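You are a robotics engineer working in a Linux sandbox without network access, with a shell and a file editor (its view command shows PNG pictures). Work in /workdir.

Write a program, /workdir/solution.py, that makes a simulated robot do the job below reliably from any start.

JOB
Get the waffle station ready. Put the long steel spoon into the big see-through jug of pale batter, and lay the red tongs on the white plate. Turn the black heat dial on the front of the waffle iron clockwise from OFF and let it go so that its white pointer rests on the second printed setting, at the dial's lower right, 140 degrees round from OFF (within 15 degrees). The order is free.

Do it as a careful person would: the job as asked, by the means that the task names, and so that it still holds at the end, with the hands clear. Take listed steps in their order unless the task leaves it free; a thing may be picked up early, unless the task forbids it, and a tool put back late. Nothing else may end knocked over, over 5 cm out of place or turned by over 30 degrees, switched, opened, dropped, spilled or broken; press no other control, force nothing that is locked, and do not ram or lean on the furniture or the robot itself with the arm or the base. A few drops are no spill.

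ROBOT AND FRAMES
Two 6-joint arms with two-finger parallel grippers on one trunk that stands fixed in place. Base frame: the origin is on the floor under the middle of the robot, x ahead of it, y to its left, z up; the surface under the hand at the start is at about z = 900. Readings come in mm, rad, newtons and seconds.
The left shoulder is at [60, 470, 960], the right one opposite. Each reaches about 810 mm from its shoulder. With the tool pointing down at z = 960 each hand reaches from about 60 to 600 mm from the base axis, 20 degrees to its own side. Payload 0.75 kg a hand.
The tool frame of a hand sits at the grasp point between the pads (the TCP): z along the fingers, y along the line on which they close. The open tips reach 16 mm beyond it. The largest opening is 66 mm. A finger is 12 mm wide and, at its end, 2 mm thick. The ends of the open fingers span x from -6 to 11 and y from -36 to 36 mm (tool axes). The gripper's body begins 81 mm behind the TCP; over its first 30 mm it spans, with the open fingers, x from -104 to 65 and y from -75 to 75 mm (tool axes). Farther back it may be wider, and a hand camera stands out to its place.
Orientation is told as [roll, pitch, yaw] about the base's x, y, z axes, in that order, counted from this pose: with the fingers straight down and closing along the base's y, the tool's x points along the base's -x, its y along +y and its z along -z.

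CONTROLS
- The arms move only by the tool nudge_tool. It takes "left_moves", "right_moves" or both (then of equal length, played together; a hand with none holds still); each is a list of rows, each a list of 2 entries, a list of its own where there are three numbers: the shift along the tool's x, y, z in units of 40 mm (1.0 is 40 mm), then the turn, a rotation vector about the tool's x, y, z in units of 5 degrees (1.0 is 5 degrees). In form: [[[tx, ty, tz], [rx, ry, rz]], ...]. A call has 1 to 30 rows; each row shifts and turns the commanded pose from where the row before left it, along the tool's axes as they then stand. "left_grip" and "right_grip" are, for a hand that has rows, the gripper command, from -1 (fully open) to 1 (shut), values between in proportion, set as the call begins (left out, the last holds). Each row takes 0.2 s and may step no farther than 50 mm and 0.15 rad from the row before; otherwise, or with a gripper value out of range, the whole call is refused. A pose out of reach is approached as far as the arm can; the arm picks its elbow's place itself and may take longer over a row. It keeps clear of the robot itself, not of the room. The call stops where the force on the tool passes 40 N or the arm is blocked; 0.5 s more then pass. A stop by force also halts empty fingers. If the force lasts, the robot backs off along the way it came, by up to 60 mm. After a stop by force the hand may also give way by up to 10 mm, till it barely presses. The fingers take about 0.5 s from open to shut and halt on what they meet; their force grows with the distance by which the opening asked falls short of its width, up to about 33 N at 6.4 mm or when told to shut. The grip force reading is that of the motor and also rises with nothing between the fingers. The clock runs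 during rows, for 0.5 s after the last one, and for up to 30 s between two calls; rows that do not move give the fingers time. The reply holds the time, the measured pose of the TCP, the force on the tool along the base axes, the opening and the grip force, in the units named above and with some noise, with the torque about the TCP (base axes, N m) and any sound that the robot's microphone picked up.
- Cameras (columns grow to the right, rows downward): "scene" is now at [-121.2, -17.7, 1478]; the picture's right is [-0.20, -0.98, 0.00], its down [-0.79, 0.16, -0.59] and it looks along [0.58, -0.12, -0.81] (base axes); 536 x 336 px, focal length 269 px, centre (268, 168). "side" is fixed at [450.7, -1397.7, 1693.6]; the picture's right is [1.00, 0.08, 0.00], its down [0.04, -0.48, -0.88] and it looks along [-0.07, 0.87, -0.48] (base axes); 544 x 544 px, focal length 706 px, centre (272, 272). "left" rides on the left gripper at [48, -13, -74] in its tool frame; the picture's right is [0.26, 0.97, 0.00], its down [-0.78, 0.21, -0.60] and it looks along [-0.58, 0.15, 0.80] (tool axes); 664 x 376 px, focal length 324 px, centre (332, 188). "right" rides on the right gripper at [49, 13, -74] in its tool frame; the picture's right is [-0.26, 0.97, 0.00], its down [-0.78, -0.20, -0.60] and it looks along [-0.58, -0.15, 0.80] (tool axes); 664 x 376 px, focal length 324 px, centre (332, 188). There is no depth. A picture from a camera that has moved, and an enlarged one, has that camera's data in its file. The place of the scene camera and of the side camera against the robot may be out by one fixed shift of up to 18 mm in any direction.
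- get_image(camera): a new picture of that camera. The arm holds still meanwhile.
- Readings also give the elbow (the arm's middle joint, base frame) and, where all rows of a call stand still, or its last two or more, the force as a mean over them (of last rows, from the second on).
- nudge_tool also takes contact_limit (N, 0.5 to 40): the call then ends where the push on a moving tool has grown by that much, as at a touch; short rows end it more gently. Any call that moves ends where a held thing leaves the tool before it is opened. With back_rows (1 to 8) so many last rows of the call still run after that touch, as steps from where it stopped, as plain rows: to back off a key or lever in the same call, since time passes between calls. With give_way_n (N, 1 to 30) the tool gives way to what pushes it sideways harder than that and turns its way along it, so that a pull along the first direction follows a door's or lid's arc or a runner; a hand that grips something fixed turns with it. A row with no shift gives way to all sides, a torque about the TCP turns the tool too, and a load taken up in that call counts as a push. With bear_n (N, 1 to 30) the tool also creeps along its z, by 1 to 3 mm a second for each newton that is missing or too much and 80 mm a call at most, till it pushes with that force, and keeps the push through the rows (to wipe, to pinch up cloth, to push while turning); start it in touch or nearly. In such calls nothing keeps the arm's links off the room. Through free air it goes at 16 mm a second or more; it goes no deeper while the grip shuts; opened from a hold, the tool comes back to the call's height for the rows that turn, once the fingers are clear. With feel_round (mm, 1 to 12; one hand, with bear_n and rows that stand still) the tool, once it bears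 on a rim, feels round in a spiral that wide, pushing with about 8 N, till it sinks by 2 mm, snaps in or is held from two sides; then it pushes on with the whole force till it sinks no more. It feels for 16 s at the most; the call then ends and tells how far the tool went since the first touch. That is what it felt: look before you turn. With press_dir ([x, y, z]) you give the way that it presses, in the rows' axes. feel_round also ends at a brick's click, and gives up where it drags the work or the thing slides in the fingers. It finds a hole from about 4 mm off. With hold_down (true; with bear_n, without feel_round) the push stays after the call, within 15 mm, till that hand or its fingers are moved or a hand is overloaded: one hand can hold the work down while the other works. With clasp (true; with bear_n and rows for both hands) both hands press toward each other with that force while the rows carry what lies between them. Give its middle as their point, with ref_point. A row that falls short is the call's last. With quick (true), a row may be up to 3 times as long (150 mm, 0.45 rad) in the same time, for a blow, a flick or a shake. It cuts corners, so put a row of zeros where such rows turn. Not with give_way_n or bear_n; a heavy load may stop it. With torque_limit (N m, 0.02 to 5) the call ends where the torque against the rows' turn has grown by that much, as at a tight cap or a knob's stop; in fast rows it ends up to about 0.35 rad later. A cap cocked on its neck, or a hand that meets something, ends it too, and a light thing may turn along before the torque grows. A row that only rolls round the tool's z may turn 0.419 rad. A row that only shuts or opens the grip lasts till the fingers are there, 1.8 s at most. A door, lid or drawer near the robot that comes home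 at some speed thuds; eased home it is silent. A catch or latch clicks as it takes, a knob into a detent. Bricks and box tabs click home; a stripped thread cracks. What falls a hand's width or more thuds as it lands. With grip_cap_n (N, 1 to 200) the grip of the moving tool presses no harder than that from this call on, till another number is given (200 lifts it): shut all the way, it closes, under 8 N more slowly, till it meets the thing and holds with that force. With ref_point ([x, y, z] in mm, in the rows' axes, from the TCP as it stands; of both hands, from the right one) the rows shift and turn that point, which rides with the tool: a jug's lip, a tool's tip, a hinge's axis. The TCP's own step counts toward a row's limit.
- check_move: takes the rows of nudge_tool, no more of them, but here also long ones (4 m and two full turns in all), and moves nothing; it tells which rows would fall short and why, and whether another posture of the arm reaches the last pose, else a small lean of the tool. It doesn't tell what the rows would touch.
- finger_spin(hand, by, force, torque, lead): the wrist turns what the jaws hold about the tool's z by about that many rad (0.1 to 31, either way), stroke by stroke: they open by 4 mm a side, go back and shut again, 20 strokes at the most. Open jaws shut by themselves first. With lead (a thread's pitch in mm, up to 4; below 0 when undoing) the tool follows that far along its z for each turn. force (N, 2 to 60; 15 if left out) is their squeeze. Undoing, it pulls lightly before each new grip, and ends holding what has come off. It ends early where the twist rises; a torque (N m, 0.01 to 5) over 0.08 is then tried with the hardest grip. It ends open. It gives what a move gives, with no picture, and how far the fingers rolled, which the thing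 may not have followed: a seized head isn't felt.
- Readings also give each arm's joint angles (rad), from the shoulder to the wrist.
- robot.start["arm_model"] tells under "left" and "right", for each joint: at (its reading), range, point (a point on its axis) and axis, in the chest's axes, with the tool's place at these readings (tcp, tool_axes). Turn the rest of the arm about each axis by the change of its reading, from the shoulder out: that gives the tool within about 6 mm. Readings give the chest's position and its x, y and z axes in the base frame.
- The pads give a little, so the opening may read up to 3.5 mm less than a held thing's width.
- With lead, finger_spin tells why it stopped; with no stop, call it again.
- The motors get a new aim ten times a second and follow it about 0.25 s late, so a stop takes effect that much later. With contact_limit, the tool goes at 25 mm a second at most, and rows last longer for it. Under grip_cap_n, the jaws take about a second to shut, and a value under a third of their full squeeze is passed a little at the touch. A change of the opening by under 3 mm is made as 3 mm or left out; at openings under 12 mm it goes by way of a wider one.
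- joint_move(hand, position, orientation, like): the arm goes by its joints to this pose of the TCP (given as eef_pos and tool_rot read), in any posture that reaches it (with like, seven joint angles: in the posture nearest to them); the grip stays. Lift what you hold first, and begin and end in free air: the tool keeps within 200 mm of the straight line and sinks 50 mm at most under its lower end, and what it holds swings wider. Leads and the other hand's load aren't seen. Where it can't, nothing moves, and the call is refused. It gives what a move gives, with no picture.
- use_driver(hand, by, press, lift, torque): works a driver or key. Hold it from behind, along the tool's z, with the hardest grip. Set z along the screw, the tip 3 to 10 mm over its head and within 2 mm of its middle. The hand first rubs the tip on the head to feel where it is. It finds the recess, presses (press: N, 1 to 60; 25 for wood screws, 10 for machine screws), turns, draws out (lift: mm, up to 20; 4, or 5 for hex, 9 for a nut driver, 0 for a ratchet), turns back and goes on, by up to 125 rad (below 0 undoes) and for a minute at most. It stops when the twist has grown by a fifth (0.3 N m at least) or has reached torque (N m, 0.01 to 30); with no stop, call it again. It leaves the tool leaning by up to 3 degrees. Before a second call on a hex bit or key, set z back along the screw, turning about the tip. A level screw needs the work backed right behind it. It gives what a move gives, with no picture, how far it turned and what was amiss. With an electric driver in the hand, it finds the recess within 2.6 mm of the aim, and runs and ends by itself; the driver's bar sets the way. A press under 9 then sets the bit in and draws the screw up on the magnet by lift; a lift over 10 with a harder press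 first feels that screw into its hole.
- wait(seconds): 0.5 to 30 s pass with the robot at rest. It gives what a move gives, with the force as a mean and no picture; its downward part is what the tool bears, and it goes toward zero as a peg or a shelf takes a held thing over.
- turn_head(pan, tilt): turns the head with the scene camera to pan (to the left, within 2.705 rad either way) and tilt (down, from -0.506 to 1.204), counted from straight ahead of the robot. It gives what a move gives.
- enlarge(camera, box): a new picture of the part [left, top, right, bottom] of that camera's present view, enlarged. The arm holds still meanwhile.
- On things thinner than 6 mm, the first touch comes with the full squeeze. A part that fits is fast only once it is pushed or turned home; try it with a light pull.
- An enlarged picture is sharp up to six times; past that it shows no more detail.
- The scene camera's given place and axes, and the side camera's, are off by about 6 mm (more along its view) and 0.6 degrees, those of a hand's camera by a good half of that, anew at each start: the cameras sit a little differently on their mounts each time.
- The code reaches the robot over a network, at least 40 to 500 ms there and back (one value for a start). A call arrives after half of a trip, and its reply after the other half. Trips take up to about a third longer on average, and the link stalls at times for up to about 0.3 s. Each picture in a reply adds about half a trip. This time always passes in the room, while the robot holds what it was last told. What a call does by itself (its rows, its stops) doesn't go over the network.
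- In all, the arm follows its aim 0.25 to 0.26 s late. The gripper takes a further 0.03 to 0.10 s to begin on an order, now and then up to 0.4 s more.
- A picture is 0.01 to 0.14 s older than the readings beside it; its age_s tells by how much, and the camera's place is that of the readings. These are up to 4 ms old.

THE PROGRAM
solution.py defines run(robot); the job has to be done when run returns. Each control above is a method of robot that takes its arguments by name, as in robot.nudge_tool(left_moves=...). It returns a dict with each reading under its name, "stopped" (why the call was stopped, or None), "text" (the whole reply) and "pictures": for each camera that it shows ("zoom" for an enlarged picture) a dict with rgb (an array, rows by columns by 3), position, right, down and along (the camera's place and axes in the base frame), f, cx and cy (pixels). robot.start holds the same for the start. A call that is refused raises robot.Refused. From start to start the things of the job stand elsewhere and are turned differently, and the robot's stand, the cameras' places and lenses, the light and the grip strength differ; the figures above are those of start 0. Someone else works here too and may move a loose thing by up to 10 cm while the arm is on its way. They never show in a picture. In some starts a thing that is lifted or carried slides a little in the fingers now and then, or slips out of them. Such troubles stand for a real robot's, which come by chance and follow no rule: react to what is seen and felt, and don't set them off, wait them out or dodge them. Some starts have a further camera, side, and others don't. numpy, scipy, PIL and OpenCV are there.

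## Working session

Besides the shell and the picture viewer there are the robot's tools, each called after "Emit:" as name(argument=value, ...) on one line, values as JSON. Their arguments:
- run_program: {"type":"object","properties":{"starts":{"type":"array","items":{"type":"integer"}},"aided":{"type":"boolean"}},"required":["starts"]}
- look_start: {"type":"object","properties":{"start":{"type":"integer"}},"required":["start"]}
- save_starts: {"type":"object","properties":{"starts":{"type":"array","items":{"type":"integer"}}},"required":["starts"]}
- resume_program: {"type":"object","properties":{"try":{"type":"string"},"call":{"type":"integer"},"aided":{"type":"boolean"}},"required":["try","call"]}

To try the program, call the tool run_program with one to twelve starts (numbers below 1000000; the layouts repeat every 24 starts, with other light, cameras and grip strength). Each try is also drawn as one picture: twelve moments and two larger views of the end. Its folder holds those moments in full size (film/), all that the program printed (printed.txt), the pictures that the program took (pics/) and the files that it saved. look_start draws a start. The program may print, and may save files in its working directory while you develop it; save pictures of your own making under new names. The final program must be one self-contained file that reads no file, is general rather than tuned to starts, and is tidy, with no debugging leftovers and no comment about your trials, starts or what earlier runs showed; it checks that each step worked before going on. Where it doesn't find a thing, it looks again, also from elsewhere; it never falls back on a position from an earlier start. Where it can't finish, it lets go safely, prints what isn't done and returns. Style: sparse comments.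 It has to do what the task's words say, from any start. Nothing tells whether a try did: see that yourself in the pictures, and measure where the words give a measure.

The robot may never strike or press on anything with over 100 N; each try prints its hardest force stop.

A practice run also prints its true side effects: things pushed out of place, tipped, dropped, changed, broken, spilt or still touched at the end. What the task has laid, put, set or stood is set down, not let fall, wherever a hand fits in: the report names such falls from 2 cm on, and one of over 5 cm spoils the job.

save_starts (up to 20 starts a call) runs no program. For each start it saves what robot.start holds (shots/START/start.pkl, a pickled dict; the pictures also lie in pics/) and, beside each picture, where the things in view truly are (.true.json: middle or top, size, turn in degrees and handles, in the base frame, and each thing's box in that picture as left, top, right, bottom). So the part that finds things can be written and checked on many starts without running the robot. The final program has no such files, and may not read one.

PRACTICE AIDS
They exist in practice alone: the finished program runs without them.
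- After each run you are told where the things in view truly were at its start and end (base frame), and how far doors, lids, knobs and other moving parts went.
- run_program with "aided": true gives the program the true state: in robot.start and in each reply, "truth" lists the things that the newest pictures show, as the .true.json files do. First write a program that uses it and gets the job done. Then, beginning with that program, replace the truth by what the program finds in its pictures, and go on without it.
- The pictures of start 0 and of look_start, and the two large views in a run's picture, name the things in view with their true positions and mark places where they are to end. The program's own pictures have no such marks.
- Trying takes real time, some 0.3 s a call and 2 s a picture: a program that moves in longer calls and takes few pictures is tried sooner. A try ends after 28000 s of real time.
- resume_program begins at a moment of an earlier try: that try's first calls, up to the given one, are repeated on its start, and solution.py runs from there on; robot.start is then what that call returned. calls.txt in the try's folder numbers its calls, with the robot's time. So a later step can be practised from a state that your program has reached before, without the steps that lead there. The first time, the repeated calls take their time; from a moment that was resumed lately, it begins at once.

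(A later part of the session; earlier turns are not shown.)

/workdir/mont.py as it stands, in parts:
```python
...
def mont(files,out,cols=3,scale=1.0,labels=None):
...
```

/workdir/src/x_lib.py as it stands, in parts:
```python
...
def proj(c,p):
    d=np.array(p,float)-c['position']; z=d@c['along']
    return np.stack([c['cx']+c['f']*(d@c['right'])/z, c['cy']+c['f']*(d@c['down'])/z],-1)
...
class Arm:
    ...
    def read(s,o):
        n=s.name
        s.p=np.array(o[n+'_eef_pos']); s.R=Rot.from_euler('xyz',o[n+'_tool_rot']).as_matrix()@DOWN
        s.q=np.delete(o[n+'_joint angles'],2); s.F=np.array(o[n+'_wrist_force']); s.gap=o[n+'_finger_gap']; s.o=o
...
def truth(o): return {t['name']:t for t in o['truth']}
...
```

View /workdir/v/a.png

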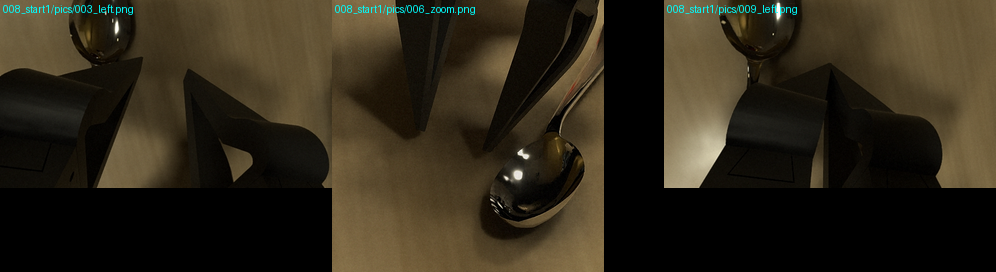

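```bash
cd /workdir; cat > src/x5.py <<'E'
def area(robot,c,lo,hi):
    P=np.array([[x,y,z] for x in (lo[0],hi[0]) for y in (lo[1],hi[1]) for z in (lo[2],hi[2])]); uv=proj(c,P)
    a=np.clip(uv.min(0),0,[536,336]); b=np.clip(uv.max(0),0,[536,336])
    return robot.enlarge(camera='scene',box=[int(a[0]),int(a[1]),int(b[0]),int(b[1])])['pictures']['zoom']
def run(robot):
    T=truth(robot.start); D={'truth':T}
    for n,s in (('left',1),('right',-1)):
        robot.joint_move(hand=n,position=[240,540*s,1170],orientation=[0,0,0])
    o=robot.turn_head(pan=0,tilt=0.8); c=robot.get_image(camera='scene')['pictures']['scene']; D['scene']=c
    D['tiles']=[area(robot,c,[200,y-200,900],[700,y+200,900]) for y in (380,0,-380)]
    rng=np.random.default_rng()
    for n,r,h in [('spoon',130,0),('tongs',160,0),('side plate',130,0),('batter jug',100,150)]:
        p=np.array(T[n]['centre'][:2]+[900])+np.r_[rng.uniform(-15,15,2),0]
        D[n]=area(robot,c,p-[r,r,0],p+[r,r,h])
    p=np.array(T['waffle heat dial']['pivot'])
    D['panel']=area(robot,c,p+[0,-270,-60],p+[0,70,60]); D['dial']=area(robot,c,p+[0,-130,-60],p+[0,60,60])
    D['back']=area(robot,c,[450,50,900],[700,600,1050])
    pickle.dump(D,open('D.pkl','wb'))
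E
cat src/x_lib.py src/x5.py > solution.py
```

```text
(no output)
```

Emit:
run_program(starts=[24,25,26,27,28,29,30,31,32,33,34,35], aided=true)

```text
start 24: the program ran to its end; ended at 6 s after 14 calls; force stops 0; side effects: none; picture: runs/009_start24/film.png
truly, at the start (base frame, mm): spoon middle [264.0, 119.0, 909.0], turned -73.0 degrees; batter jug middle [548.0, 168.0, 973.0], turned -60.0 degrees; tongs middle [415.0, -139.0, 915.0], turned -65.0 degrees; side plate middle [435.0, -506.0, 910.0], turned -44.0 degrees; waffle heat dial middle [532.0, -19.0, 964.0], turned to 0.0 degrees (shut 0.0, open 210.0)
truly, at the end (base frame, mm): spoon middle [264.0, 119.0, 909.0], turned -73.0 degrees; batter jug middle [548.0, 168.0, 973.0], turned -60.0 degrees; tongs middle [415.0, -139.0, 915.0], turned -65.0 degrees; side plate middle [435.0, -506.0, 910.0], turned -44.0 degrees; waffle heat dial middle [532.0, -19.0, 964.0], turned to 0.0 degrees (shut 0.0, open 210.0); blender speed dial middle [650.0, 671.0, 1066.0], turned to 0.0 degrees (shut 0.0, open 120.0)
truly, parts that move: waffle heat dial turns from 0 (shut) to 210 (open) degrees: 0 at the start, 0 to 0 on the way, 0 at the end; blender speed dial turns from 0 (shut) to 120 (open) degrees: 0 at the start, 0 to 0 on the way, 0 at the end

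start 25: the program ran to its end; ended at 7 s after 14 calls; force stops 0; side effects: none; picture: runs/009_start25/film.png
truly, at the start (base frame, mm): spoon middle [390.0, 195.0, 909.0], turned 66.0 degrees; batter jug middle [592.0, 273.0, 973.0], turned 17.0 degrees; tongs middle [300.0, -151.0, 915.0], turned -123.0 degrees; side plate middle [361.0, -463.0, 910.0], turned -11.0 degrees; waffle heat dial middle [532.0, 31.0, 964.0], turned to 0.0 degrees (shut 0.0, open 210.0); blender speed dial middle [650.0, 721.0, 1066.0], turned to 0.0 degrees (shut 0.0, open 120.0)
truly, at the end (base frame, mm): spoon middle [390.0, 195.0, 909.0], turned 66.0 degrees; batter jug middle [592.0, 273.0, 973.0], turned 17.0 degrees; tongs middle [300.0, -151.0, 915.0], turned -123.0 degrees; side plate middle [361.0, -463.0, 910.0], turned -11.0 degrees; waffle heat dial middle [532.0, 31.0, 964.0], turned to 0.0 degrees (shut 0.0, open 210.0)
truly, parts that move: waffle heat dial turns from 0 (shut) to 210 (open) degrees: 0 at the start, 0 to 0 on the way, 0 at the end; blender speed dial turns from 0 (shut) to 120 (open) degrees: 0 at the start, 0 to 0 on the way, 0 at the end

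start 26: the program ran to its end; ended at 5 s after 14 calls; force stops 0; side effects: none; picture: runs/009_start26/film.png
truly, at the start (base frame, mm): spoon middle [500.0, 376.0, 909.0], turned 83.0 degrees; batter jug middle [630.0, 392.0, 973.0], turned -162.0 degrees; tongs middle [457.0, 38.0, 915.0], turned -69.0 degrees; side plate middle [369.0, -269.0, 910.0], turned 57.0 degrees; waffle heat dial middle [582.0, 81.0, 964.0], turned to 0.0 degrees (shut 0.0, open 210.0)
truly, at the end (base frame, mm): spoon middle [500.0, 376.0, 909.0], turned 83.0 degrees; batter jug middle [630.0, 392.0, 973.0], turned -162.0 degrees; tongs middle [457.0, 38.0, 915.0], turned -69.0 degrees; side plate middle [369.0, -269.0, 910.0], turned 57.0 degrees; waffle heat dial middle [582.0, 81.0, 964.0], turned to 0.0 degrees (shut 0.0, open 210.0)
truly, parts that move: waffle heat dial turns from 0 (shut) to 210 (open) degrees: 0 at the start, 0 to 0 on the way, 0 at the end

start 27: the program ran to its end; ended at 8 s after 14 calls; force stops 0; side effects: none; picture: runs/009_start27/film.png
truly, at the start (base frame, mm): spoon middle [346.0, 366.0, 909.0], turned 101.0 degrees; batter jug middle [550.0, 303.0, 973.0], turned 93.0 degrees; tongs middle [380.0, -11.0, 915.0], turned -63.0 degrees; side plate middle [337.0, -298.0, 910.0], turned 87.0 degrees; waffle heat dial middle [532.0, 31.0, 964.0], turned to 0.0 degrees (shut 0.0, open 210.0); blender speed dial middle [650.0, 721.0, 1066.0], turned to 0.0 degrees (shut 0.0, open 120.0)
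truly, at the end (base frame, mm): spoon middle [346.0, 366.0, 909.0], turned 101.0 degrees; batter jug middle [550.0, 303.0, 973.0], turned 93.0 degrees; tongs middle [380.0, -11.0, 915.0], turned -63.0 degrees; side plate middle [337.0, -298.0, 910.0], turned 87.0 degrees; waffle heat dial middle [532.0, 31.0, 964.0], turned to 0.0 degrees (shut 0.0, open 210.0)
truly, parts that move: waffle heat dial turns from 0 (shut) to 210 (open) degrees: 0 at the start, 0 to 0 on the way, 0 at the end; blender speed dial turns from 0 (shut) to 120 (open) degrees: 0 at the start, 0 to 0 on the way, 0 at the end

start 28: the program ran to its end; ended at 13 s after 14 calls; force stops 0; side effects: none; picture: runs/009_start28/film.png
truly, at the start (base frame, mm): spoon middle [292.0, 230.0, 909.0], turned -26.0 degrees; batter jug middle [533.0, 183.0, 973.0], turned 178.0 degrees; tongs middle [355.0, -84.0, 915.0], turned -43.0 degrees; side plate middle [385.0, -463.0, 910.0], turned 122.0 degrees; waffle heat dial middle [532.0, -19.0, 964.0], turned to 0.0 degrees (shut 0.0, open 210.0); blender speed dial middle [650.0, 671.0, 1066.0], turned to 0.0 degrees (shut 0.0, open 120.0)
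truly, at the end (base frame, mm): spoon middle [292.0, 230.0, 909.0], turned -26.0 degrees; batter jug middle [533.0, 183.0, 973.0], turned 178.0 degrees; tongs middle [355.0, -84.0, 915.0], turned -43.0 degrees; side plate middle [385.0, -463.0, 910.0], turned 122.0 degrees; waffle heat dial middle [532.0, -19.0, 964.0], turned to 0.0 degrees (shut 0.0, open 210.0); blender speed dial middle [650.0, 671.0, 1066.0], turned to 0.0 degrees (shut 0.0, open 120.0)
truly, parts that move: waffle heat dial turns from 0 (shut) to 210 (open) degrees: 0 at the start, 0 to 0 on the way, 0 at the end; blender speed dial turns from 0 (shut) to 120 (open) degrees: 0 at the start, 0 to 0 on the way, 0 at the end

start 29: the program ran to its end; ended at 5 s after 14 calls; force stops 0; side effects: none; picture: runs/009_start29/film.png
truly, at the start (base frame, mm): spoon middle [333.0, 164.0, 909.0], turned -179.0 degrees; batter jug middle [517.0, 303.0, 973.0], turned -163.0 degrees; tongs middle [339.0, -90.0, 915.0], turned -61.0 degrees; side plate middle [445.0, -447.0, 910.0], turned -4.0 degrees; waffle heat dial middle [532.0, 31.0, 964.0], turned to 0.0 degrees (shut 0.0, open 210.0); blender speed dial middle [650.0, 721.0, 1066.0], turned to 0.0 degrees (shut 0.0, open 120.0)
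truly, at the end (base frame, mm): spoon middle [333.0, 164.0, 909.0], turned -179.0 degrees; batter jug middle [517.0, 303.0, 973.0], turned -163.0 degrees; tongs middle [339.0, -90.0, 915.0], turned -61.0 degrees; side plate middle [445.0, -447.0, 910.0], turned -4.0 degrees; waffle heat dial middle [532.0, 31.0, 964.0], turned to 0.0 degrees (shut 0.0, open 210.0)
truly, parts that move: waffle heat dial turns from 0 (shut) to 210 (open) degrees: 0 at the start, 0 to 0 on the way, 0 at the end; blender speed dial turns from 0 (shut) to 120 (open) degrees: 0 at the start, 0 to 0 on the way, 0 at the end

start 30: the program ran to its end; ended at 8 s after 14 calls; force stops 0; side effects: none; picture: runs/009_start30/film.png
truly, at the start (base frame, mm): spoon middle [353.0, 300.0, 909.0], turned 173.0 degrees; batter jug middle [581.0, 199.0, 973.0], turned -157.0 degrees; tongs middle [318.0, -43.0, 912.0], turned -21.0 degrees; side plate middle [363.0, -298.0, 910.0], turned -24.0 degrees; waffle heat dial middle [532.0, -19.0, 964.0], turned to 0.0 degrees (shut 0.0, open 210.0); blender speed dial middle [650.0, 671.0, 1066.0], turned to 0.0 degrees (shut 0.0, open 120.0)
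truly, at the end (base frame, mm): spoon middle [353.0, 300.0, 909.0], turned 173.0 degrees; batter jug middle [581.0, 199.0, 973.0], turned -157.0 degrees; tongs middle [318.0, -43.0, 912.0], turned -21.0 degrees; side plate middle [363.0, -298.0, 910.0], turned -24.0 degrees; waffle heat dial middle [532.0, -19.0, 964.0], turned to 0.0 degrees (shut 0.0, open 210.0); blender speed dial middle [650.0, 671.0, 1066.0], turned to 0.0 degrees (shut 0.0, open 120.0)
truly, parts that move: waffle heat dial turns from 0 (shut) to 210 (open) degrees: 0 at the start, 0 to 0 on the way, 0 at the end; blender speed dial turns from 0 (shut) to 120 (open) degrees: 0 at the start, 0 to 0 on the way, 0 at the end

start 31: the program ran to its end; ended at 7 s after 14 calls; force stops 0; side effects: none; picture: runs/009_start31/film.png
truly, at the start (base frame, mm): spoon middle [305.0, 378.0, 909.0], turned 71.0 degrees; batter jug middle [583.0, 437.0, 973.0], turned -43.0 degrees; tongs middle [386.0, 177.0, 915.0], turned -12.0 degrees; side plate middle [384.0, -67.0, 910.0], turned -157.0 degrees; waffle heat dial middle [532.0, 31.0, 964.0], turned to 0.0 degrees (shut 0.0, open 210.0)
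truly, at the end (base frame, mm): spoon middle [305.0, 378.0, 909.0], turned 71.0 degrees; batter jug middle [583.0, 437.0, 973.0], turned -43.0 degrees; tongs middle [386.0, 177.0, 915.0], turned -12.0 degrees; side plate middle [384.0, -67.0, 910.0], turned -157.0 degrees; waffle heat dial middle [532.0, 31.0, 964.0], turned to 0.0 degrees (shut 0.0, open 210.0)
truly, parts that move: waffle heat dial turns from 0 (shut) to 210 (open) degrees: 0 at the start, 0 to 0 on the way, 0 at the end

start 32: the program ran to its end; ended at 7 s after 14 calls; force stops 0; side effects: none; picture: runs/009_start32/film.png
truly, at the start (base frame, mm): spoon middle [326.0, 217.0, 909.0], turned 89.0 degrees; batter jug middle [593.0, 244.0, 973.0], turned -175.0 degrees; tongs middle [363.0, -196.0, 915.0], turned -124.0 degrees; side plate middle [362.0, -484.0, 910.0], turned -22.0 degrees; waffle heat dial middle [582.0, -19.0, 964.0], turned to 0.0 degrees (shut 0.0, open 210.0)
truly, at the end (base frame, mm): spoon middle [326.0, 217.0, 909.0], turned 89.0 degrees; batter jug middle [593.0, 244.0, 973.0], turned -175.0 degrees; tongs middle [363.0, -196.0, 915.0], turned -124.0 degrees; side plate middle [362.0, -484.0, 910.0], turned -22.0 degrees; waffle heat dial middle [582.0, -19.0, 964.0], turned to 0.0 degrees (shut 0.0, open 210.0)
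truly, parts that move: waffle heat dial turns from 0 (shut) to 210 (open) degrees: 0 at the start, 0 to 0 on the way, 0 at the end

start 33: the program ran to its end; ended at 5 s after 14 calls; force stops 0; side effects: none; picture: runs/009_start33/film.png
truly, at the start (base frame, mm): spoon middle [296.0, 382.0, 909.0], turned 71.0 degrees; batter jug middle [526.0, 519.0, 973.0], turned 95.0 degrees; tongs middle [362.0, 78.0, 915.0], turned 114.0 degrees; side plate middle [326.0, -302.0, 910.0], turned 61.0 degrees; waffle heat dial middle [532.0, 81.0, 964.0], turned to 0.0 degrees (shut 0.0, open 210.0)
truly, at the end (base frame, mm): spoon middle [296.0, 382.0, 909.0], turned 71.0 degrees; batter jug middle [526.0, 519.0, 973.0], turned 95.0 degrees; tongs middle [362.0, 78.0, 915.0], turned 114.0 degrees; side plate middle [326.0, -302.0, 910.0], turned 61.0 degrees; waffle heat dial middle [532.0, 81.0, 964.0], turned to 0.0 degrees (shut 0.0, open 210.0)
truly, parts that move: waffle heat dial turns from 0 (shut) to 210 (open) degrees: 0 at the start, 0 to 0 on the way, 0 at the end

start 34: the program ran to its end; ended at 11 s after 14 calls; force stops 0; side effects: none; picture: runs/009_start34/film.png
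truly, at the start (base frame, mm): spoon middle [288.0, 410.0, 909.0], turned -167.0 degrees; batter jug middle [578.0, 279.0, 973.0], turned 162.0 degrees; tongs middle [335.0, -34.0, 915.0], turned 172.0 degrees; side plate middle [333.0, -311.0, 910.0], turned -179.0 degrees; waffle heat dial middle [532.0, 31.0, 964.0], turned to 0.0 degrees (shut 0.0, open 210.0); blender speed dial middle [650.0, 721.0, 1066.0], turned to 0.0 degrees (shut 0.0, open 120.0)
truly, at the end (base frame, mm): spoon middle [288.0, 410.0, 909.0], turned -167.0 degrees; batter jug middle [578.0, 279.0, 973.0], turned 162.0 degrees; tongs middle [335.0, -34.0, 915.0], turned 172.0 degrees; side plate middle [333.0, -311.0, 910.0], turned -179.0 degrees; waffle heat dial middle [532.0, 31.0, 964.0], turned to 0.0 degrees (shut 0.0, open 210.0)
truly, parts that move: waffle heat dial turns from 0 (shut) to 210 (open) degrees: 0 at the start, 0 to 0 on the way, 0 at the end; blender speed dial turns from 0 (shut) to 120 (open) degrees: 0 at the start, 0 to 0 on the way, 0 at the end

start 35: the program ran to its end; ended at 10 s after 14 calls; force stops 0; side effects: none; picture: runs/009_start35/film.png
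truly, at the start (base frame, mm): spoon middle [309.0, 410.0, 909.0], turned -44.0 degrees; batter jug middle [495.0, 332.0, 973.0], turned 162.0 degrees; tongs middle [317.0, 155.0, 915.0], turned 76.0 degrees; side plate middle [386.0, -200.0, 910.0], turned 30.0 degrees; waffle heat dial middle [532.0, 81.0, 964.0], turned to 0.0 degrees (shut 0.0, open 210.0)
truly, at the end (base frame, mm): spoon middle [309.0, 410.0, 909.0], turned -44.0 degrees; batter jug middle [495.0, 332.0, 973.0], turned 162.0 degrees; tongs middle [317.0, 155.0, 915.0], turned 76.0 degrees; side plate middle [386.0, -200.0, 910.0], turned 30.0 degrees; waffle heat dial middle [532.0, 81.0, 964.0], turned to 0.0 degrees (shut 0.0, open 210.0)
truly, parts that move: waffle heat dial turns from 0 (shut) to 210 (open) degrees: 0 at the start, 0 to 0 on the way, 0 at the end
```

Emit:
run_program(starts=[36,37,38,39,40,41,42,43,44,45,46,47], aided=true)

```text
start 36: the program ran to its end; ended at 7 s after 14 calls; force stops 0; side effects: none; picture: runs/010_start36/film.png
truly, at the start (base frame, mm): spoon middle [313.0, 218.0, 909.0], turned -168.0 degrees; batter jug middle [575.0, 326.0, 973.0], turned 65.0 degrees; tongs middle [324.0, -4.0, 915.0], turned 42.0 degrees; side plate middle [352.0, -381.0, 910.0], turned 130.0 degrees; waffle heat dial middle [532.0, -19.0, 964.0], turned to 0.0 degrees (shut 0.0, open 210.0); blender speed dial middle [650.0, 671.0, 1066.0], turned to 0.0 degrees (shut 0.0, open 120.0)
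truly, at the end (base frame, mm): spoon middle [313.0, 218.0, 909.0], turned -168.0 degrees; batter jug middle [575.0, 326.0, 973.0], turned 65.0 degrees; tongs middle [324.0, -4.0, 915.0], turned 42.0 degrees; side plate middle [352.0, -381.0, 910.0], turned 130.0 degrees; waffle heat dial middle [532.0, -19.0, 964.0], turned to 0.0 degrees (shut 0.0, open 210.0); blender speed dial middle [650.0, 671.0, 1066.0], turned to 0.0 degrees (shut 0.0, open 120.0)
truly, parts that move: waffle heat dial turns from 0 (shut) to 210 (open) degrees: 0 at the start, 0 to 0 on the way, 0 at the end; blender speed dial turns from 0 (shut) to 120 (open) degrees: 0 at the start, 0 to 0 on the way, 0 at the end

start 37: the program ran to its end; ended at 8 s after 14 calls; force stops 0; side effects: none; picture: runs/010_start37/film.png
truly, at the start (base frame, mm): spoon middle [326.0, 206.0, 909.0], turned 46.0 degrees; batter jug middle [554.0, 292.0, 973.0], turned -28.0 degrees; tongs middle [335.0, -37.0, 915.0], turned 25.0 degrees; side plate middle [341.0, -320.0, 910.0], turned -67.0 degrees; waffle heat dial middle [532.0, 31.0, 964.0], turned to 0.0 degrees (shut 0.0, open 210.0)
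truly, at the end (base frame, mm): spoon middle [326.0, 206.0, 909.0], turned 46.0 degrees; batter jug middle [554.0, 292.0, 973.0], turned -28.0 degrees; tongs middle [335.0, -37.0, 915.0], turned 25.0 degrees; side plate middle [341.0, -320.0, 910.0], turned -67.0 degrees; waffle heat dial middle [532.0, 31.0, 964.0], turned to 0.0 degrees (shut 0.0, open 210.0)
truly, parts that move: waffle heat dial turns from 0 (shut) to 210 (open) degrees: 0 at the start, 0 to 0 on the way, 0 at the end

start 38: the program ran to its end; ended at 5 s after 14 calls; force stops 0; side effects: none; picture: runs/010_start38/film.png
truly, at the start (base frame, mm): spoon middle [347.0, 174.0, 909.0], turned 160.0 degrees; batter jug middle [537.0, 153.0, 973.0], turned -79.0 degrees; tongs middle [367.0, -154.0, 915.0], turned 141.0 degrees; side plate middle [360.0, -507.0, 910.0], turned -151.0 degrees; waffle heat dial middle [532.0, -19.0, 964.0], turned to 0.0 degrees (shut 0.0, open 210.0)
truly, at the end (base frame, mm): spoon middle [347.0, 174.0, 909.0], turned 160.0 degrees; batter jug middle [537.0, 153.0, 973.0], turned -79.0 degrees; tongs middle [367.0, -154.0, 915.0], turned 141.0 degrees; side plate middle [360.0, -507.0, 910.0], turned -151.0 degrees; waffle heat dial middle [532.0, -19.0, 964.0], turned to 0.0 degrees (shut 0.0, open 210.0); blender speed dial middle [650.0, 671.0, 1066.0], turned to 0.0 degrees (shut 0.0, open 120.0)
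truly, parts that move: waffle heat dial turns from 0 (shut) to 210 (open) degrees: 0 at the start, 0 to 0 on the way, 0 at the end; blender speed dial turns from 0 (shut) to 120 (open) degrees: 0 at the start, 0 to 0 on the way, 0 at the end

start 39: the program ran to its end; ended at 9 s after 14 calls; force stops 0; side effects: none; picture: runs/010_start39/film.png
truly, at the start (base frame, mm): spoon middle [398.0, 242.0, 909.0], turned 167.0 degrees; batter jug middle [501.0, 421.0, 973.0], turned 101.0 degrees; tongs middle [368.0, 35.0, 915.0], turned 38.0 degrees; side plate middle [338.0, -261.0, 910.0], turned -1.0 degrees; waffle heat dial middle [532.0, 31.0, 964.0], turned to 0.0 degrees (shut 0.0, open 210.0); blender speed dial middle [650.0, 721.0, 1066.0], turned to 0.0 degrees (shut 0.0, open 120.0)
truly, at the end (base frame, mm): spoon middle [398.0, 242.0, 909.0], turned 167.0 degrees; batter jug middle [501.0, 421.0, 973.0], turned 101.0 degrees; tongs middle [368.0, 35.0, 915.0], turned 38.0 degrees; side plate middle [338.0, -261.0, 910.0], turned -1.0 degrees; waffle heat dial middle [532.0, 31.0, 964.0], turned to 0.0 degrees (shut 0.0, open 210.0)
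truly, parts that move: waffle heat dial turns from 0 (shut) to 210 (open) degrees: 0 at the start, 0 to 0 on the way, 0 at the end; blender speed dial turns from 0 (shut) to 120 (open) degrees: 0 at the start, 0 to 0 on the way, 0 at the end

start 40: the program ran to its end; ended at 5 s after 14 calls; force stops 0; side effects: none; picture: runs/010_start40/film.png
truly, at the start (base frame, mm): spoon middle [312.0, 287.0, 909.0], turned 141.0 degrees; batter jug middle [590.0, 151.0, 973.0], turned -179.0 degrees; tongs middle [373.0, -85.0, 915.0], turned -179.0 degrees; side plate middle [345.0, -408.0, 910.0], turned -148.0 degrees; waffle heat dial middle [532.0, -19.0, 964.0], turned to 0.0 degrees (shut 0.0, open 210.0); blender speed dial middle [650.0, 671.0, 1066.0], turned to 0.0 degrees (shut 0.0, open 120.0)
truly, at the end (base frame, mm): spoon middle [312.0, 287.0, 909.0], turned 141.0 degrees; batter jug middle [590.0, 151.0, 973.0], turned -179.0 degrees; tongs middle [373.0, -85.0, 915.0], turned -179.0 degrees; side plate middle [345.0, -408.0, 910.0], turned -148.0 degrees; waffle heat dial middle [532.0, -19.0, 964.0], turned to 0.0 degrees (shut 0.0, open 210.0); blender speed dial middle [650.0, 671.0, 1066.0], turned to 0.0 degrees (shut 0.0, open 120.0)
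truly, parts that move: waffle heat dial turns from 0 (shut) to 210 (open) degrees: 0 at the start, 0 to 0 on the way, 0 at the end; blender speed dial turns from 0 (shut) to 120 (open) degrees: 0 at the start, 0 to 0 on the way, 0 at the end

start 41: the program ran to its end; ended at 6 s after 14 calls; force stops 0; side effects: none; picture: runs/010_start41/film.png
truly, at the start (base frame, mm): spoon middle [339.0, 196.0, 909.0], turned -4.0 degrees; batter jug middle [570.0, 252.0, 973.0], turned -129.0 degrees; tongs middle [342.0, 2.0, 915.0], turned -172.0 degrees; side plate middle [348.0, -241.0, 910.0], turned 11.0 degrees; waffle heat dial middle [532.0, -69.0, 964.0], turned to 0.0 degrees (shut 0.0, open 210.0); blender speed dial middle [650.0, 621.0, 1066.0], turned to 0.0 degrees (shut 0.0, open 120.0)
truly, at the end (base frame, mm): spoon middle [339.0, 196.0, 909.0], turned -4.0 degrees; batter jug middle [570.0, 252.0, 973.0], turned -129.0 degrees; tongs middle [342.0, 2.0, 915.0], turned -172.0 degrees; side plate middle [348.0, -241.0, 910.0], turned 11.0 degrees; waffle heat dial middle [532.0, -69.0, 964.0], turned to 0.0 degrees (shut 0.0, open 210.0); blender speed dial middle [650.0, 621.0, 1066.0], turned to 0.0 degrees (shut 0.0, open 120.0)
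truly, parts that move: waffle heat dial turns from 0 (shut) to 210 (open) degrees: 0 at the start, 0 to 0 on the way, 0 at the end; blender speed dial turns from 0 (shut) to 120 (open) degrees: 0 at the start, 0 to 0 on the way, 0 at the end

start 42: the program ran to its end; ended at 9 s after 14 calls; force stops 0; side effects: none; picture: runs/010_start42/film.png
truly, at the start (base frame, mm): spoon middle [278.0, 355.0, 909.0], turned 65.0 degrees; batter jug middle [595.0, 214.0, 973.0], turned -62.0 degrees; tongs middle [365.0, -39.0, 915.0], turned -80.0 degrees; side plate middle [388.0, -325.0, 910.0], turned 149.0 degrees; waffle heat dial middle [532.0, 31.0, 964.0], turned to 0.0 degrees (shut 0.0, open 210.0); blender speed dial middle [650.0, 721.0, 1066.0], turned to 0.0 degrees (shut 0.0, open 120.0)
truly, at the end (base frame, mm): spoon middle [278.0, 355.0, 909.0], turned 65.0 degrees; batter jug middle [595.0, 214.0, 973.0], turned -62.0 degrees; tongs middle [365.0, -39.0, 915.0], turned -80.0 degrees; side plate middle [388.0, -325.0, 910.0], turned 149.0 degrees; waffle heat dial middle [532.0, 31.0, 964.0], turned to 0.0 degrees (shut 0.0, open 210.0)
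truly, parts that move: waffle heat dial turns from 0 (shut) to 210 (open) degrees: 0 at the start, 0 to 0 on the way, 0 at the end; blender speed dial turns from 0 (shut) to 120 (open) degrees: 0 at the start, 0 to 0 on the way, 0 at the end

start 43: the program ran to its end; ended at 6 s after 14 calls; force stops 0; side effects: none; picture: runs/010_start43/film.png
truly, at the start (base frame, mm): spoon middle [337.0, 185.0, 909.0], turned 89.0 degrees; batter jug middle [577.0, 313.0, 973.0], turned 50.0 degrees; tongs middle [431.0, -113.0, 915.0], turned -82.0 degrees; side plate middle [313.0, -396.0, 910.0], turned 164.0 degrees; waffle heat dial middle [532.0, -69.0, 964.0], turned to 0.0 degrees (shut 0.0, open 210.0); blender speed dial middle [650.0, 621.0, 1066.0], turned to 0.0 degrees (shut 0.0, open 120.0); pulse key middle [655.0, 691.0, 1059.0], slid to -0.0 (shut 0.0, open 2.0)
truly, at the end (base frame, mm): spoon middle [337.0, 185.0, 909.0], turned 89.0 degrees; batter jug middle [577.0, 313.0, 973.0], turned 50.0 degrees; tongs middle [431.0, -113.0, 915.0], turned -82.0 degrees; side plate middle [313.0, -396.0, 910.0], turned 164.0 degrees; waffle heat dial middle [532.0, -69.0, 964.0], turned to 0.0 degrees (shut 0.0, open 210.0); blender speed dial middle [650.0, 621.0, 1066.0], turned to 0.0 degrees (shut 0.0, open 120.0)
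truly, parts that move: waffle heat dial turns from 0 (shut) to 210 (open) degrees: 0 at the start, 0 to 0 on the way, 0 at the end; blender speed dial turns from 0 (shut) to 120 (open) degrees: 0 at the start, 0 to 0 on the way, 0 at the end; pulse key slides from 0 (shut) to 2 (open) mm: -0 at the start, -0 to -0 on the way, -0 at the end

start 44: the program ran to its end; ended at 8 s after 14 calls; force stops 0; side effects: none; picture: runs/010_start44/film.png
truly, at the start (base frame, mm): spoon middle [364.0, 158.0, 909.0], turned 10.0 degrees; batter jug middle [591.0, 248.0, 973.0], turned 3.0 degrees; tongs middle [371.0, -116.0, 915.0], turned 29.0 degrees; side plate middle [327.0, -358.0, 910.0], turned 6.0 degrees; waffle heat dial middle [532.0, 31.0, 964.0], turned to 0.0 degrees (shut 0.0, open 210.0)
truly, at the end (base frame, mm): spoon middle [364.0, 158.0, 909.0], turned 10.0 degrees; batter jug middle [591.0, 248.0, 973.0], turned 3.0 degrees; tongs middle [371.0, -116.0, 915.0], turned 29.0 degrees; side plate middle [327.0, -358.0, 910.0], turned 6.0 degrees; waffle heat dial middle [532.0, 31.0, 964.0], turned to 0.0 degrees (shut 0.0, open 210.0)
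truly, parts that move: waffle heat dial turns from 0 (shut) to 210 (open) degrees: 0 at the start, 0 to 0 on the way, 0 at the end

start 45: the program ran to its end; ended at 9 s after 14 calls; force stops 0; side effects: none; picture: runs/010_start45/film.png
truly, at the start (base frame, mm): spoon middle [347.0, 205.0, 909.0], turned 4.0 degrees; batter jug middle [571.0, 325.0, 973.0], turned 6.0 degrees; tongs middle [390.0, -94.0, 915.0], turned 0.0 degrees; side plate middle [409.0, -321.0, 910.0], turned -83.0 degrees; waffle heat dial middle [582.0, -19.0, 964.0], turned to 0.0 degrees (shut 0.0, open 210.0)
truly, at the end (base frame, mm): spoon middle [347.0, 205.0, 909.0], turned 4.0 degrees; batter jug middle [571.0, 325.0, 973.0], turned 6.0 degrees; tongs middle [390.0, -94.0, 915.0], turned 0.0 degrees; side plate middle [409.0, -321.0, 910.0], turned -83.0 degrees; waffle heat dial middle [582.0, -19.0, 964.0], turned to 0.0 degrees (shut 0.0, open 210.0)
truly, parts that move: waffle heat dial turns from 0 (shut) to 210 (open) degrees: 0 at the start, 0 to 0 on the way, 0 at the end

start 46: the program ran to its end; ended at 7 s after 14 calls; force stops 0; side effects: none; picture: runs/010_start46/film.png
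truly, at the start (base frame, mm): spoon middle [361.0, 380.0, 909.0], turned 5.0 degrees; batter jug middle [576.0, 228.0, 973.0], turned 113.0 degrees; tongs middle [269.0, -66.0, 915.0], turned -90.0 degrees; side plate middle [403.0, -424.0, 910.0], turned -73.0 degrees; waffle heat dial middle [532.0, 31.0, 964.0], turned to 0.0 degrees (shut 0.0, open 210.0); blender speed dial middle [650.0, 721.0, 1066.0], turned to 0.0 degrees (shut 0.0, open 120.0)
truly, at the end (base frame, mm): spoon middle [361.0, 380.0, 909.0], turned 5.0 degrees; batter jug middle [576.0, 228.0, 973.0], turned 113.0 degrees; tongs middle [269.0, -66.0, 915.0], turned -90.0 degrees; side plate middle [403.0, -424.0, 910.0], turned -73.0 degrees; waffle heat dial middle [532.0, 31.0, 964.0], turned to 0.0 degrees (shut 0.0, open 210.0)
truly, parts that move: waffle heat dial turns from 0 (shut) to 210 (open) degrees: 0 at the start, 0 to 0 on the way, 0 at the end; blender speed dial turns from 0 (shut) to 120 (open) degrees: 0 at the start, 0 to 0 on the way, 0 at the end

start 47: the program ran to its end; ended at 6 s after 14 calls; force stops 0; side effects: none; picture: runs/010_start47/film.png
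truly, at the start (base frame, mm): spoon middle [291.0, 256.0, 909.0], turned -132.0 degrees; batter jug middle [527.0, 473.0, 973.0], turned 28.0 degrees; tongs middle [375.0, 25.0, 915.0], turned -144.0 degrees; side plate middle [358.0, -249.0, 910.0], turned -113.0 degrees; waffle heat dial middle [532.0, -19.0, 964.0], turned to 0.0 degrees (shut 0.0, open 210.0); blender speed dial middle [650.0, 671.0, 1066.0], turned to 0.0 degrees (shut 0.0, open 120.0)
truly, at the end (base frame, mm): spoon middle [291.0, 256.0, 909.0], turned -132.0 degrees; batter jug middle [527.0, 473.0, 973.0], turned 28.0 degrees; tongs middle [375.0, 25.0, 915.0], turned -144.0 degrees; side plate middle [358.0, -249.0, 910.0], turned -113.0 degrees; waffle heat dial middle [532.0, -19.0, 964.0], turned to 0.0 degrees (shut 0.0, open 210.0); blender speed dial middle [650.0, 671.0, 1066.0], turned to 0.0 degrees (shut 0.0, open 120.0)
truly, parts that move: waffle heat dial turns from 0 (shut) to 210 (open) degrees: 0 at the start, 0 to 0 on the way, 0 at the end; blender speed dial turns from 0 (shut) to 120 (open) degrees: 0 at the start, 0 to 0 on the way, 0 at the end
```

```bash
cd /workdir; cat > data.py <<'E'
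import glob,pickle,json,cv2,numpy as np
def surveys():
    for f in sorted(glob.glob('runs/009_*/D.pkl')+glob.glob('runs/010_*/D.pkl')):
        yield int(f.split('start')[1].split('/')[0]),pickle.load(open(f,'rb'))
def load(p):
    c={k:(np.array(v) if isinstance(v,list) else v) for k,v in json.load(open(p+'.json')).items()}; c['rgb']=cv2.imread(p+'.png')[...,::-1].copy(); return c
E
python3 -c "
from data import *; from mont import mont
S=list(surveys())
mont([D['batter jug']['rgb'][:,120:420] for i,D in S],'v/a.png',8,0.66,labels=[i for i,D in S])
"
```

```text
(no output)
```

View /workdir/v/a.png

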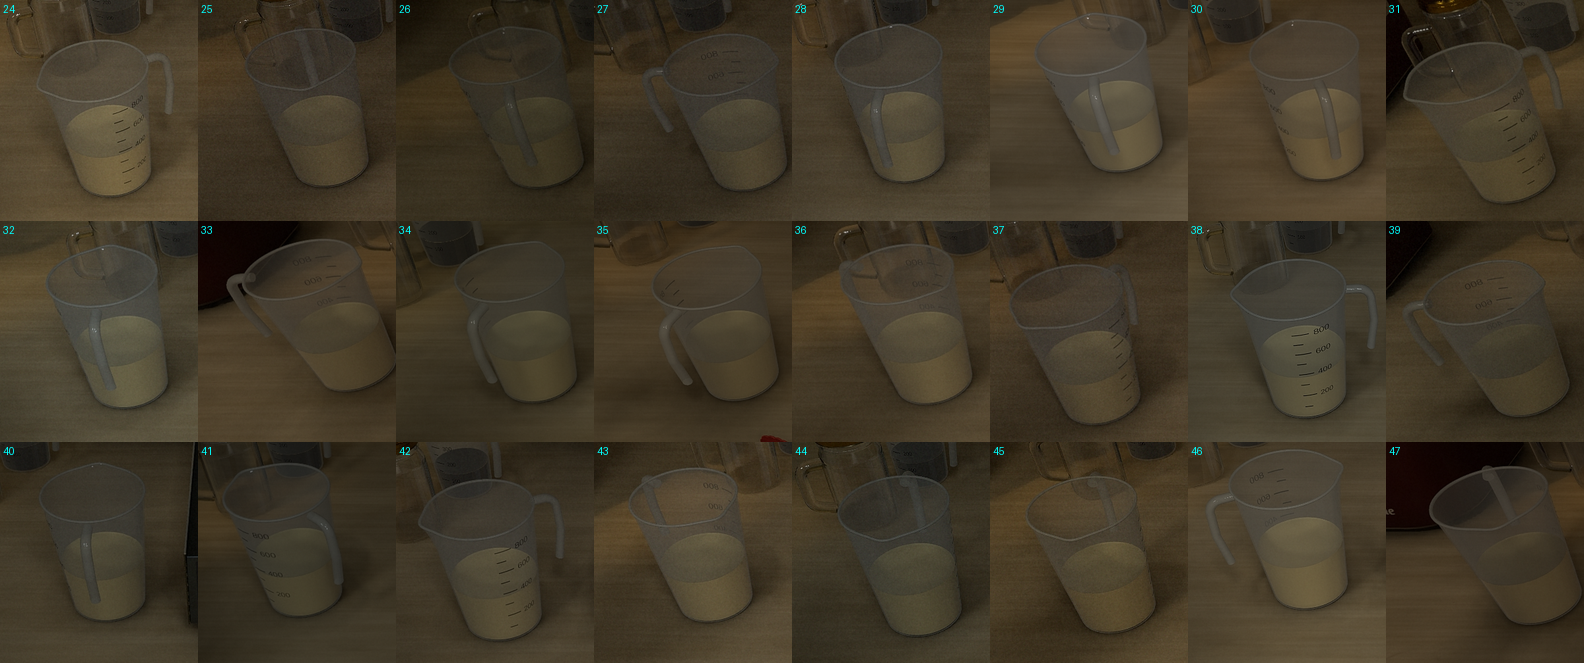

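```bash
cd /workdir; cat > t9.py <<'E'
exec(open('src/x_lib.py').read())
from data import *
S=list(surveys())
res=0.25
def rect(c,d):
    Z,Y=np.meshgrid(np.arange(100,-100,-res),np.arange(90,-300,-res),indexing='ij')
    uv=proj(c,np.stack([0*Y+8,Y,Z],-1)+d).astype(np.float32)-0.5
    g=cv2.remap(c['rgb'][...,1].astype(np.float32),uv[...,0],uv[...,1],cv2.INTER_CUBIC); return g
G=[rect(D['panel'],np.array(D['truth']['waffle heat dial']['pivot'])) for i,D in S]
D5=pickle.load(open('runs/005_start5/D.pkl','rb')); ref=rect(D5['panel'],np.array([539,31,964.]))
x0,y0=140,305; T=ref[y0:y0+315,x0:x0+1150]
Ws=[]
for g in G:
    r=cv2.matchTemplate(cv2.GaussianBlur(g,(0,0),6),cv2.GaussianBlur(T,(0,0),6),cv2.TM_CCOEFF_NORMED); _,m,_,l=cv2.minMaxLoc(r)
    W=np.array([[1,0,l[0]],[0,1,l[1]]],np.float32)
    for b in (8,3,1.5): cc,W=cv2.findTransformECC(cv2.GaussianBlur(T,(0,0),b),cv2.GaussianBlur(g,(0,0),b),W,cv2.MOTION_AFFINE,(3,50,1e-5),None,1)
    Ws.append(W)
Ws=np.array(Ws); Wm=Ws.mean(0); np.set_printoptions(precision=4); print(Wm,Ws.std(0))
h=lambda W:np.vstack([W,[0,0,1]])
A=np.mean([(lambda a:a/a[250:550,200:1300].mean())(cv2.warpAffine(g,(h(W)@np.linalg.inv(h(Wm)))[:2],g.shape[::-1],flags=cv2.INTER_CUBIC|cv2.WARP_INVERSE_MAP)) for g,W in zip(G,Ws)],0)
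np.save('panel_avg.npy',A)
m=(A>1.55).astype(np.uint8); m[:230]=0; m[570:]=0
n,lab,st,_=cv2.connectedComponentsWithStats(cv2.morphologyEx(m,cv2.MORPH_CLOSE,np.ones((1,9))))
for x,y,w,hh,a in st[1:]:
    if a>150: print('right',(x+w/2-.5)*res-90,'up',100-(y+hh/2-.5)*res,'w',w*res,'h',hh*res)
cv2.imwrite('v/a.png',np.clip(A[190:620,120:1450]*70,0,255))
E
python3 t9.py
```

```text
[[  0.9903   0.0022 199.0705]
 [ -0.0002   0.9835 271.0005]] [[ 0.0113  0.0065 34.0919]
 [ 0.0103  0.013  29.2934]]
right 283.125 up 0.125 w 22.0 h 85.0
right 98.375 up 39.375 w 341.0 h 2.5
right -2.75 up 25.25 w 15.75 h 6.25
right 98.375 up 17.75 w 69.5 h 14.75
right 202.25 up 15.375 w 25.25 h 7.0
right 157.5 up -3.75 w 37.25 h 37.25
right 26.875 up 3.75 w 15.0 h 7.25
right -2.375 up -12.25 w 40.5 h 37.75
right 75.25 up 1.625 w 24.25 h 5.0
right 99.75 up 1.625 w 20.25 h 5.0
right 122.5 up 1.5 w 20.25 h 4.75
right -2.75 up -15.5 w 4.25 h 18.75
right 17.5 up -32.375 w 15.25 h 7.5
right 177.125 up -34.625 w 25.5 h 9.5
right 216.625 up -34.625 w 46.5 h 9.5
right -18.625 up -35.625 w 15.5 h 7.5
right 78.875 up -36.75 w 25.5 h 7.75
right 117.625 up -36.625 w 31.0 h 7.0[ WARN:0@9.414] global loadsave.cpp:1063 imwrite_ Unsupported depth image for selected encoder is fallbacked to CV_8U.
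```

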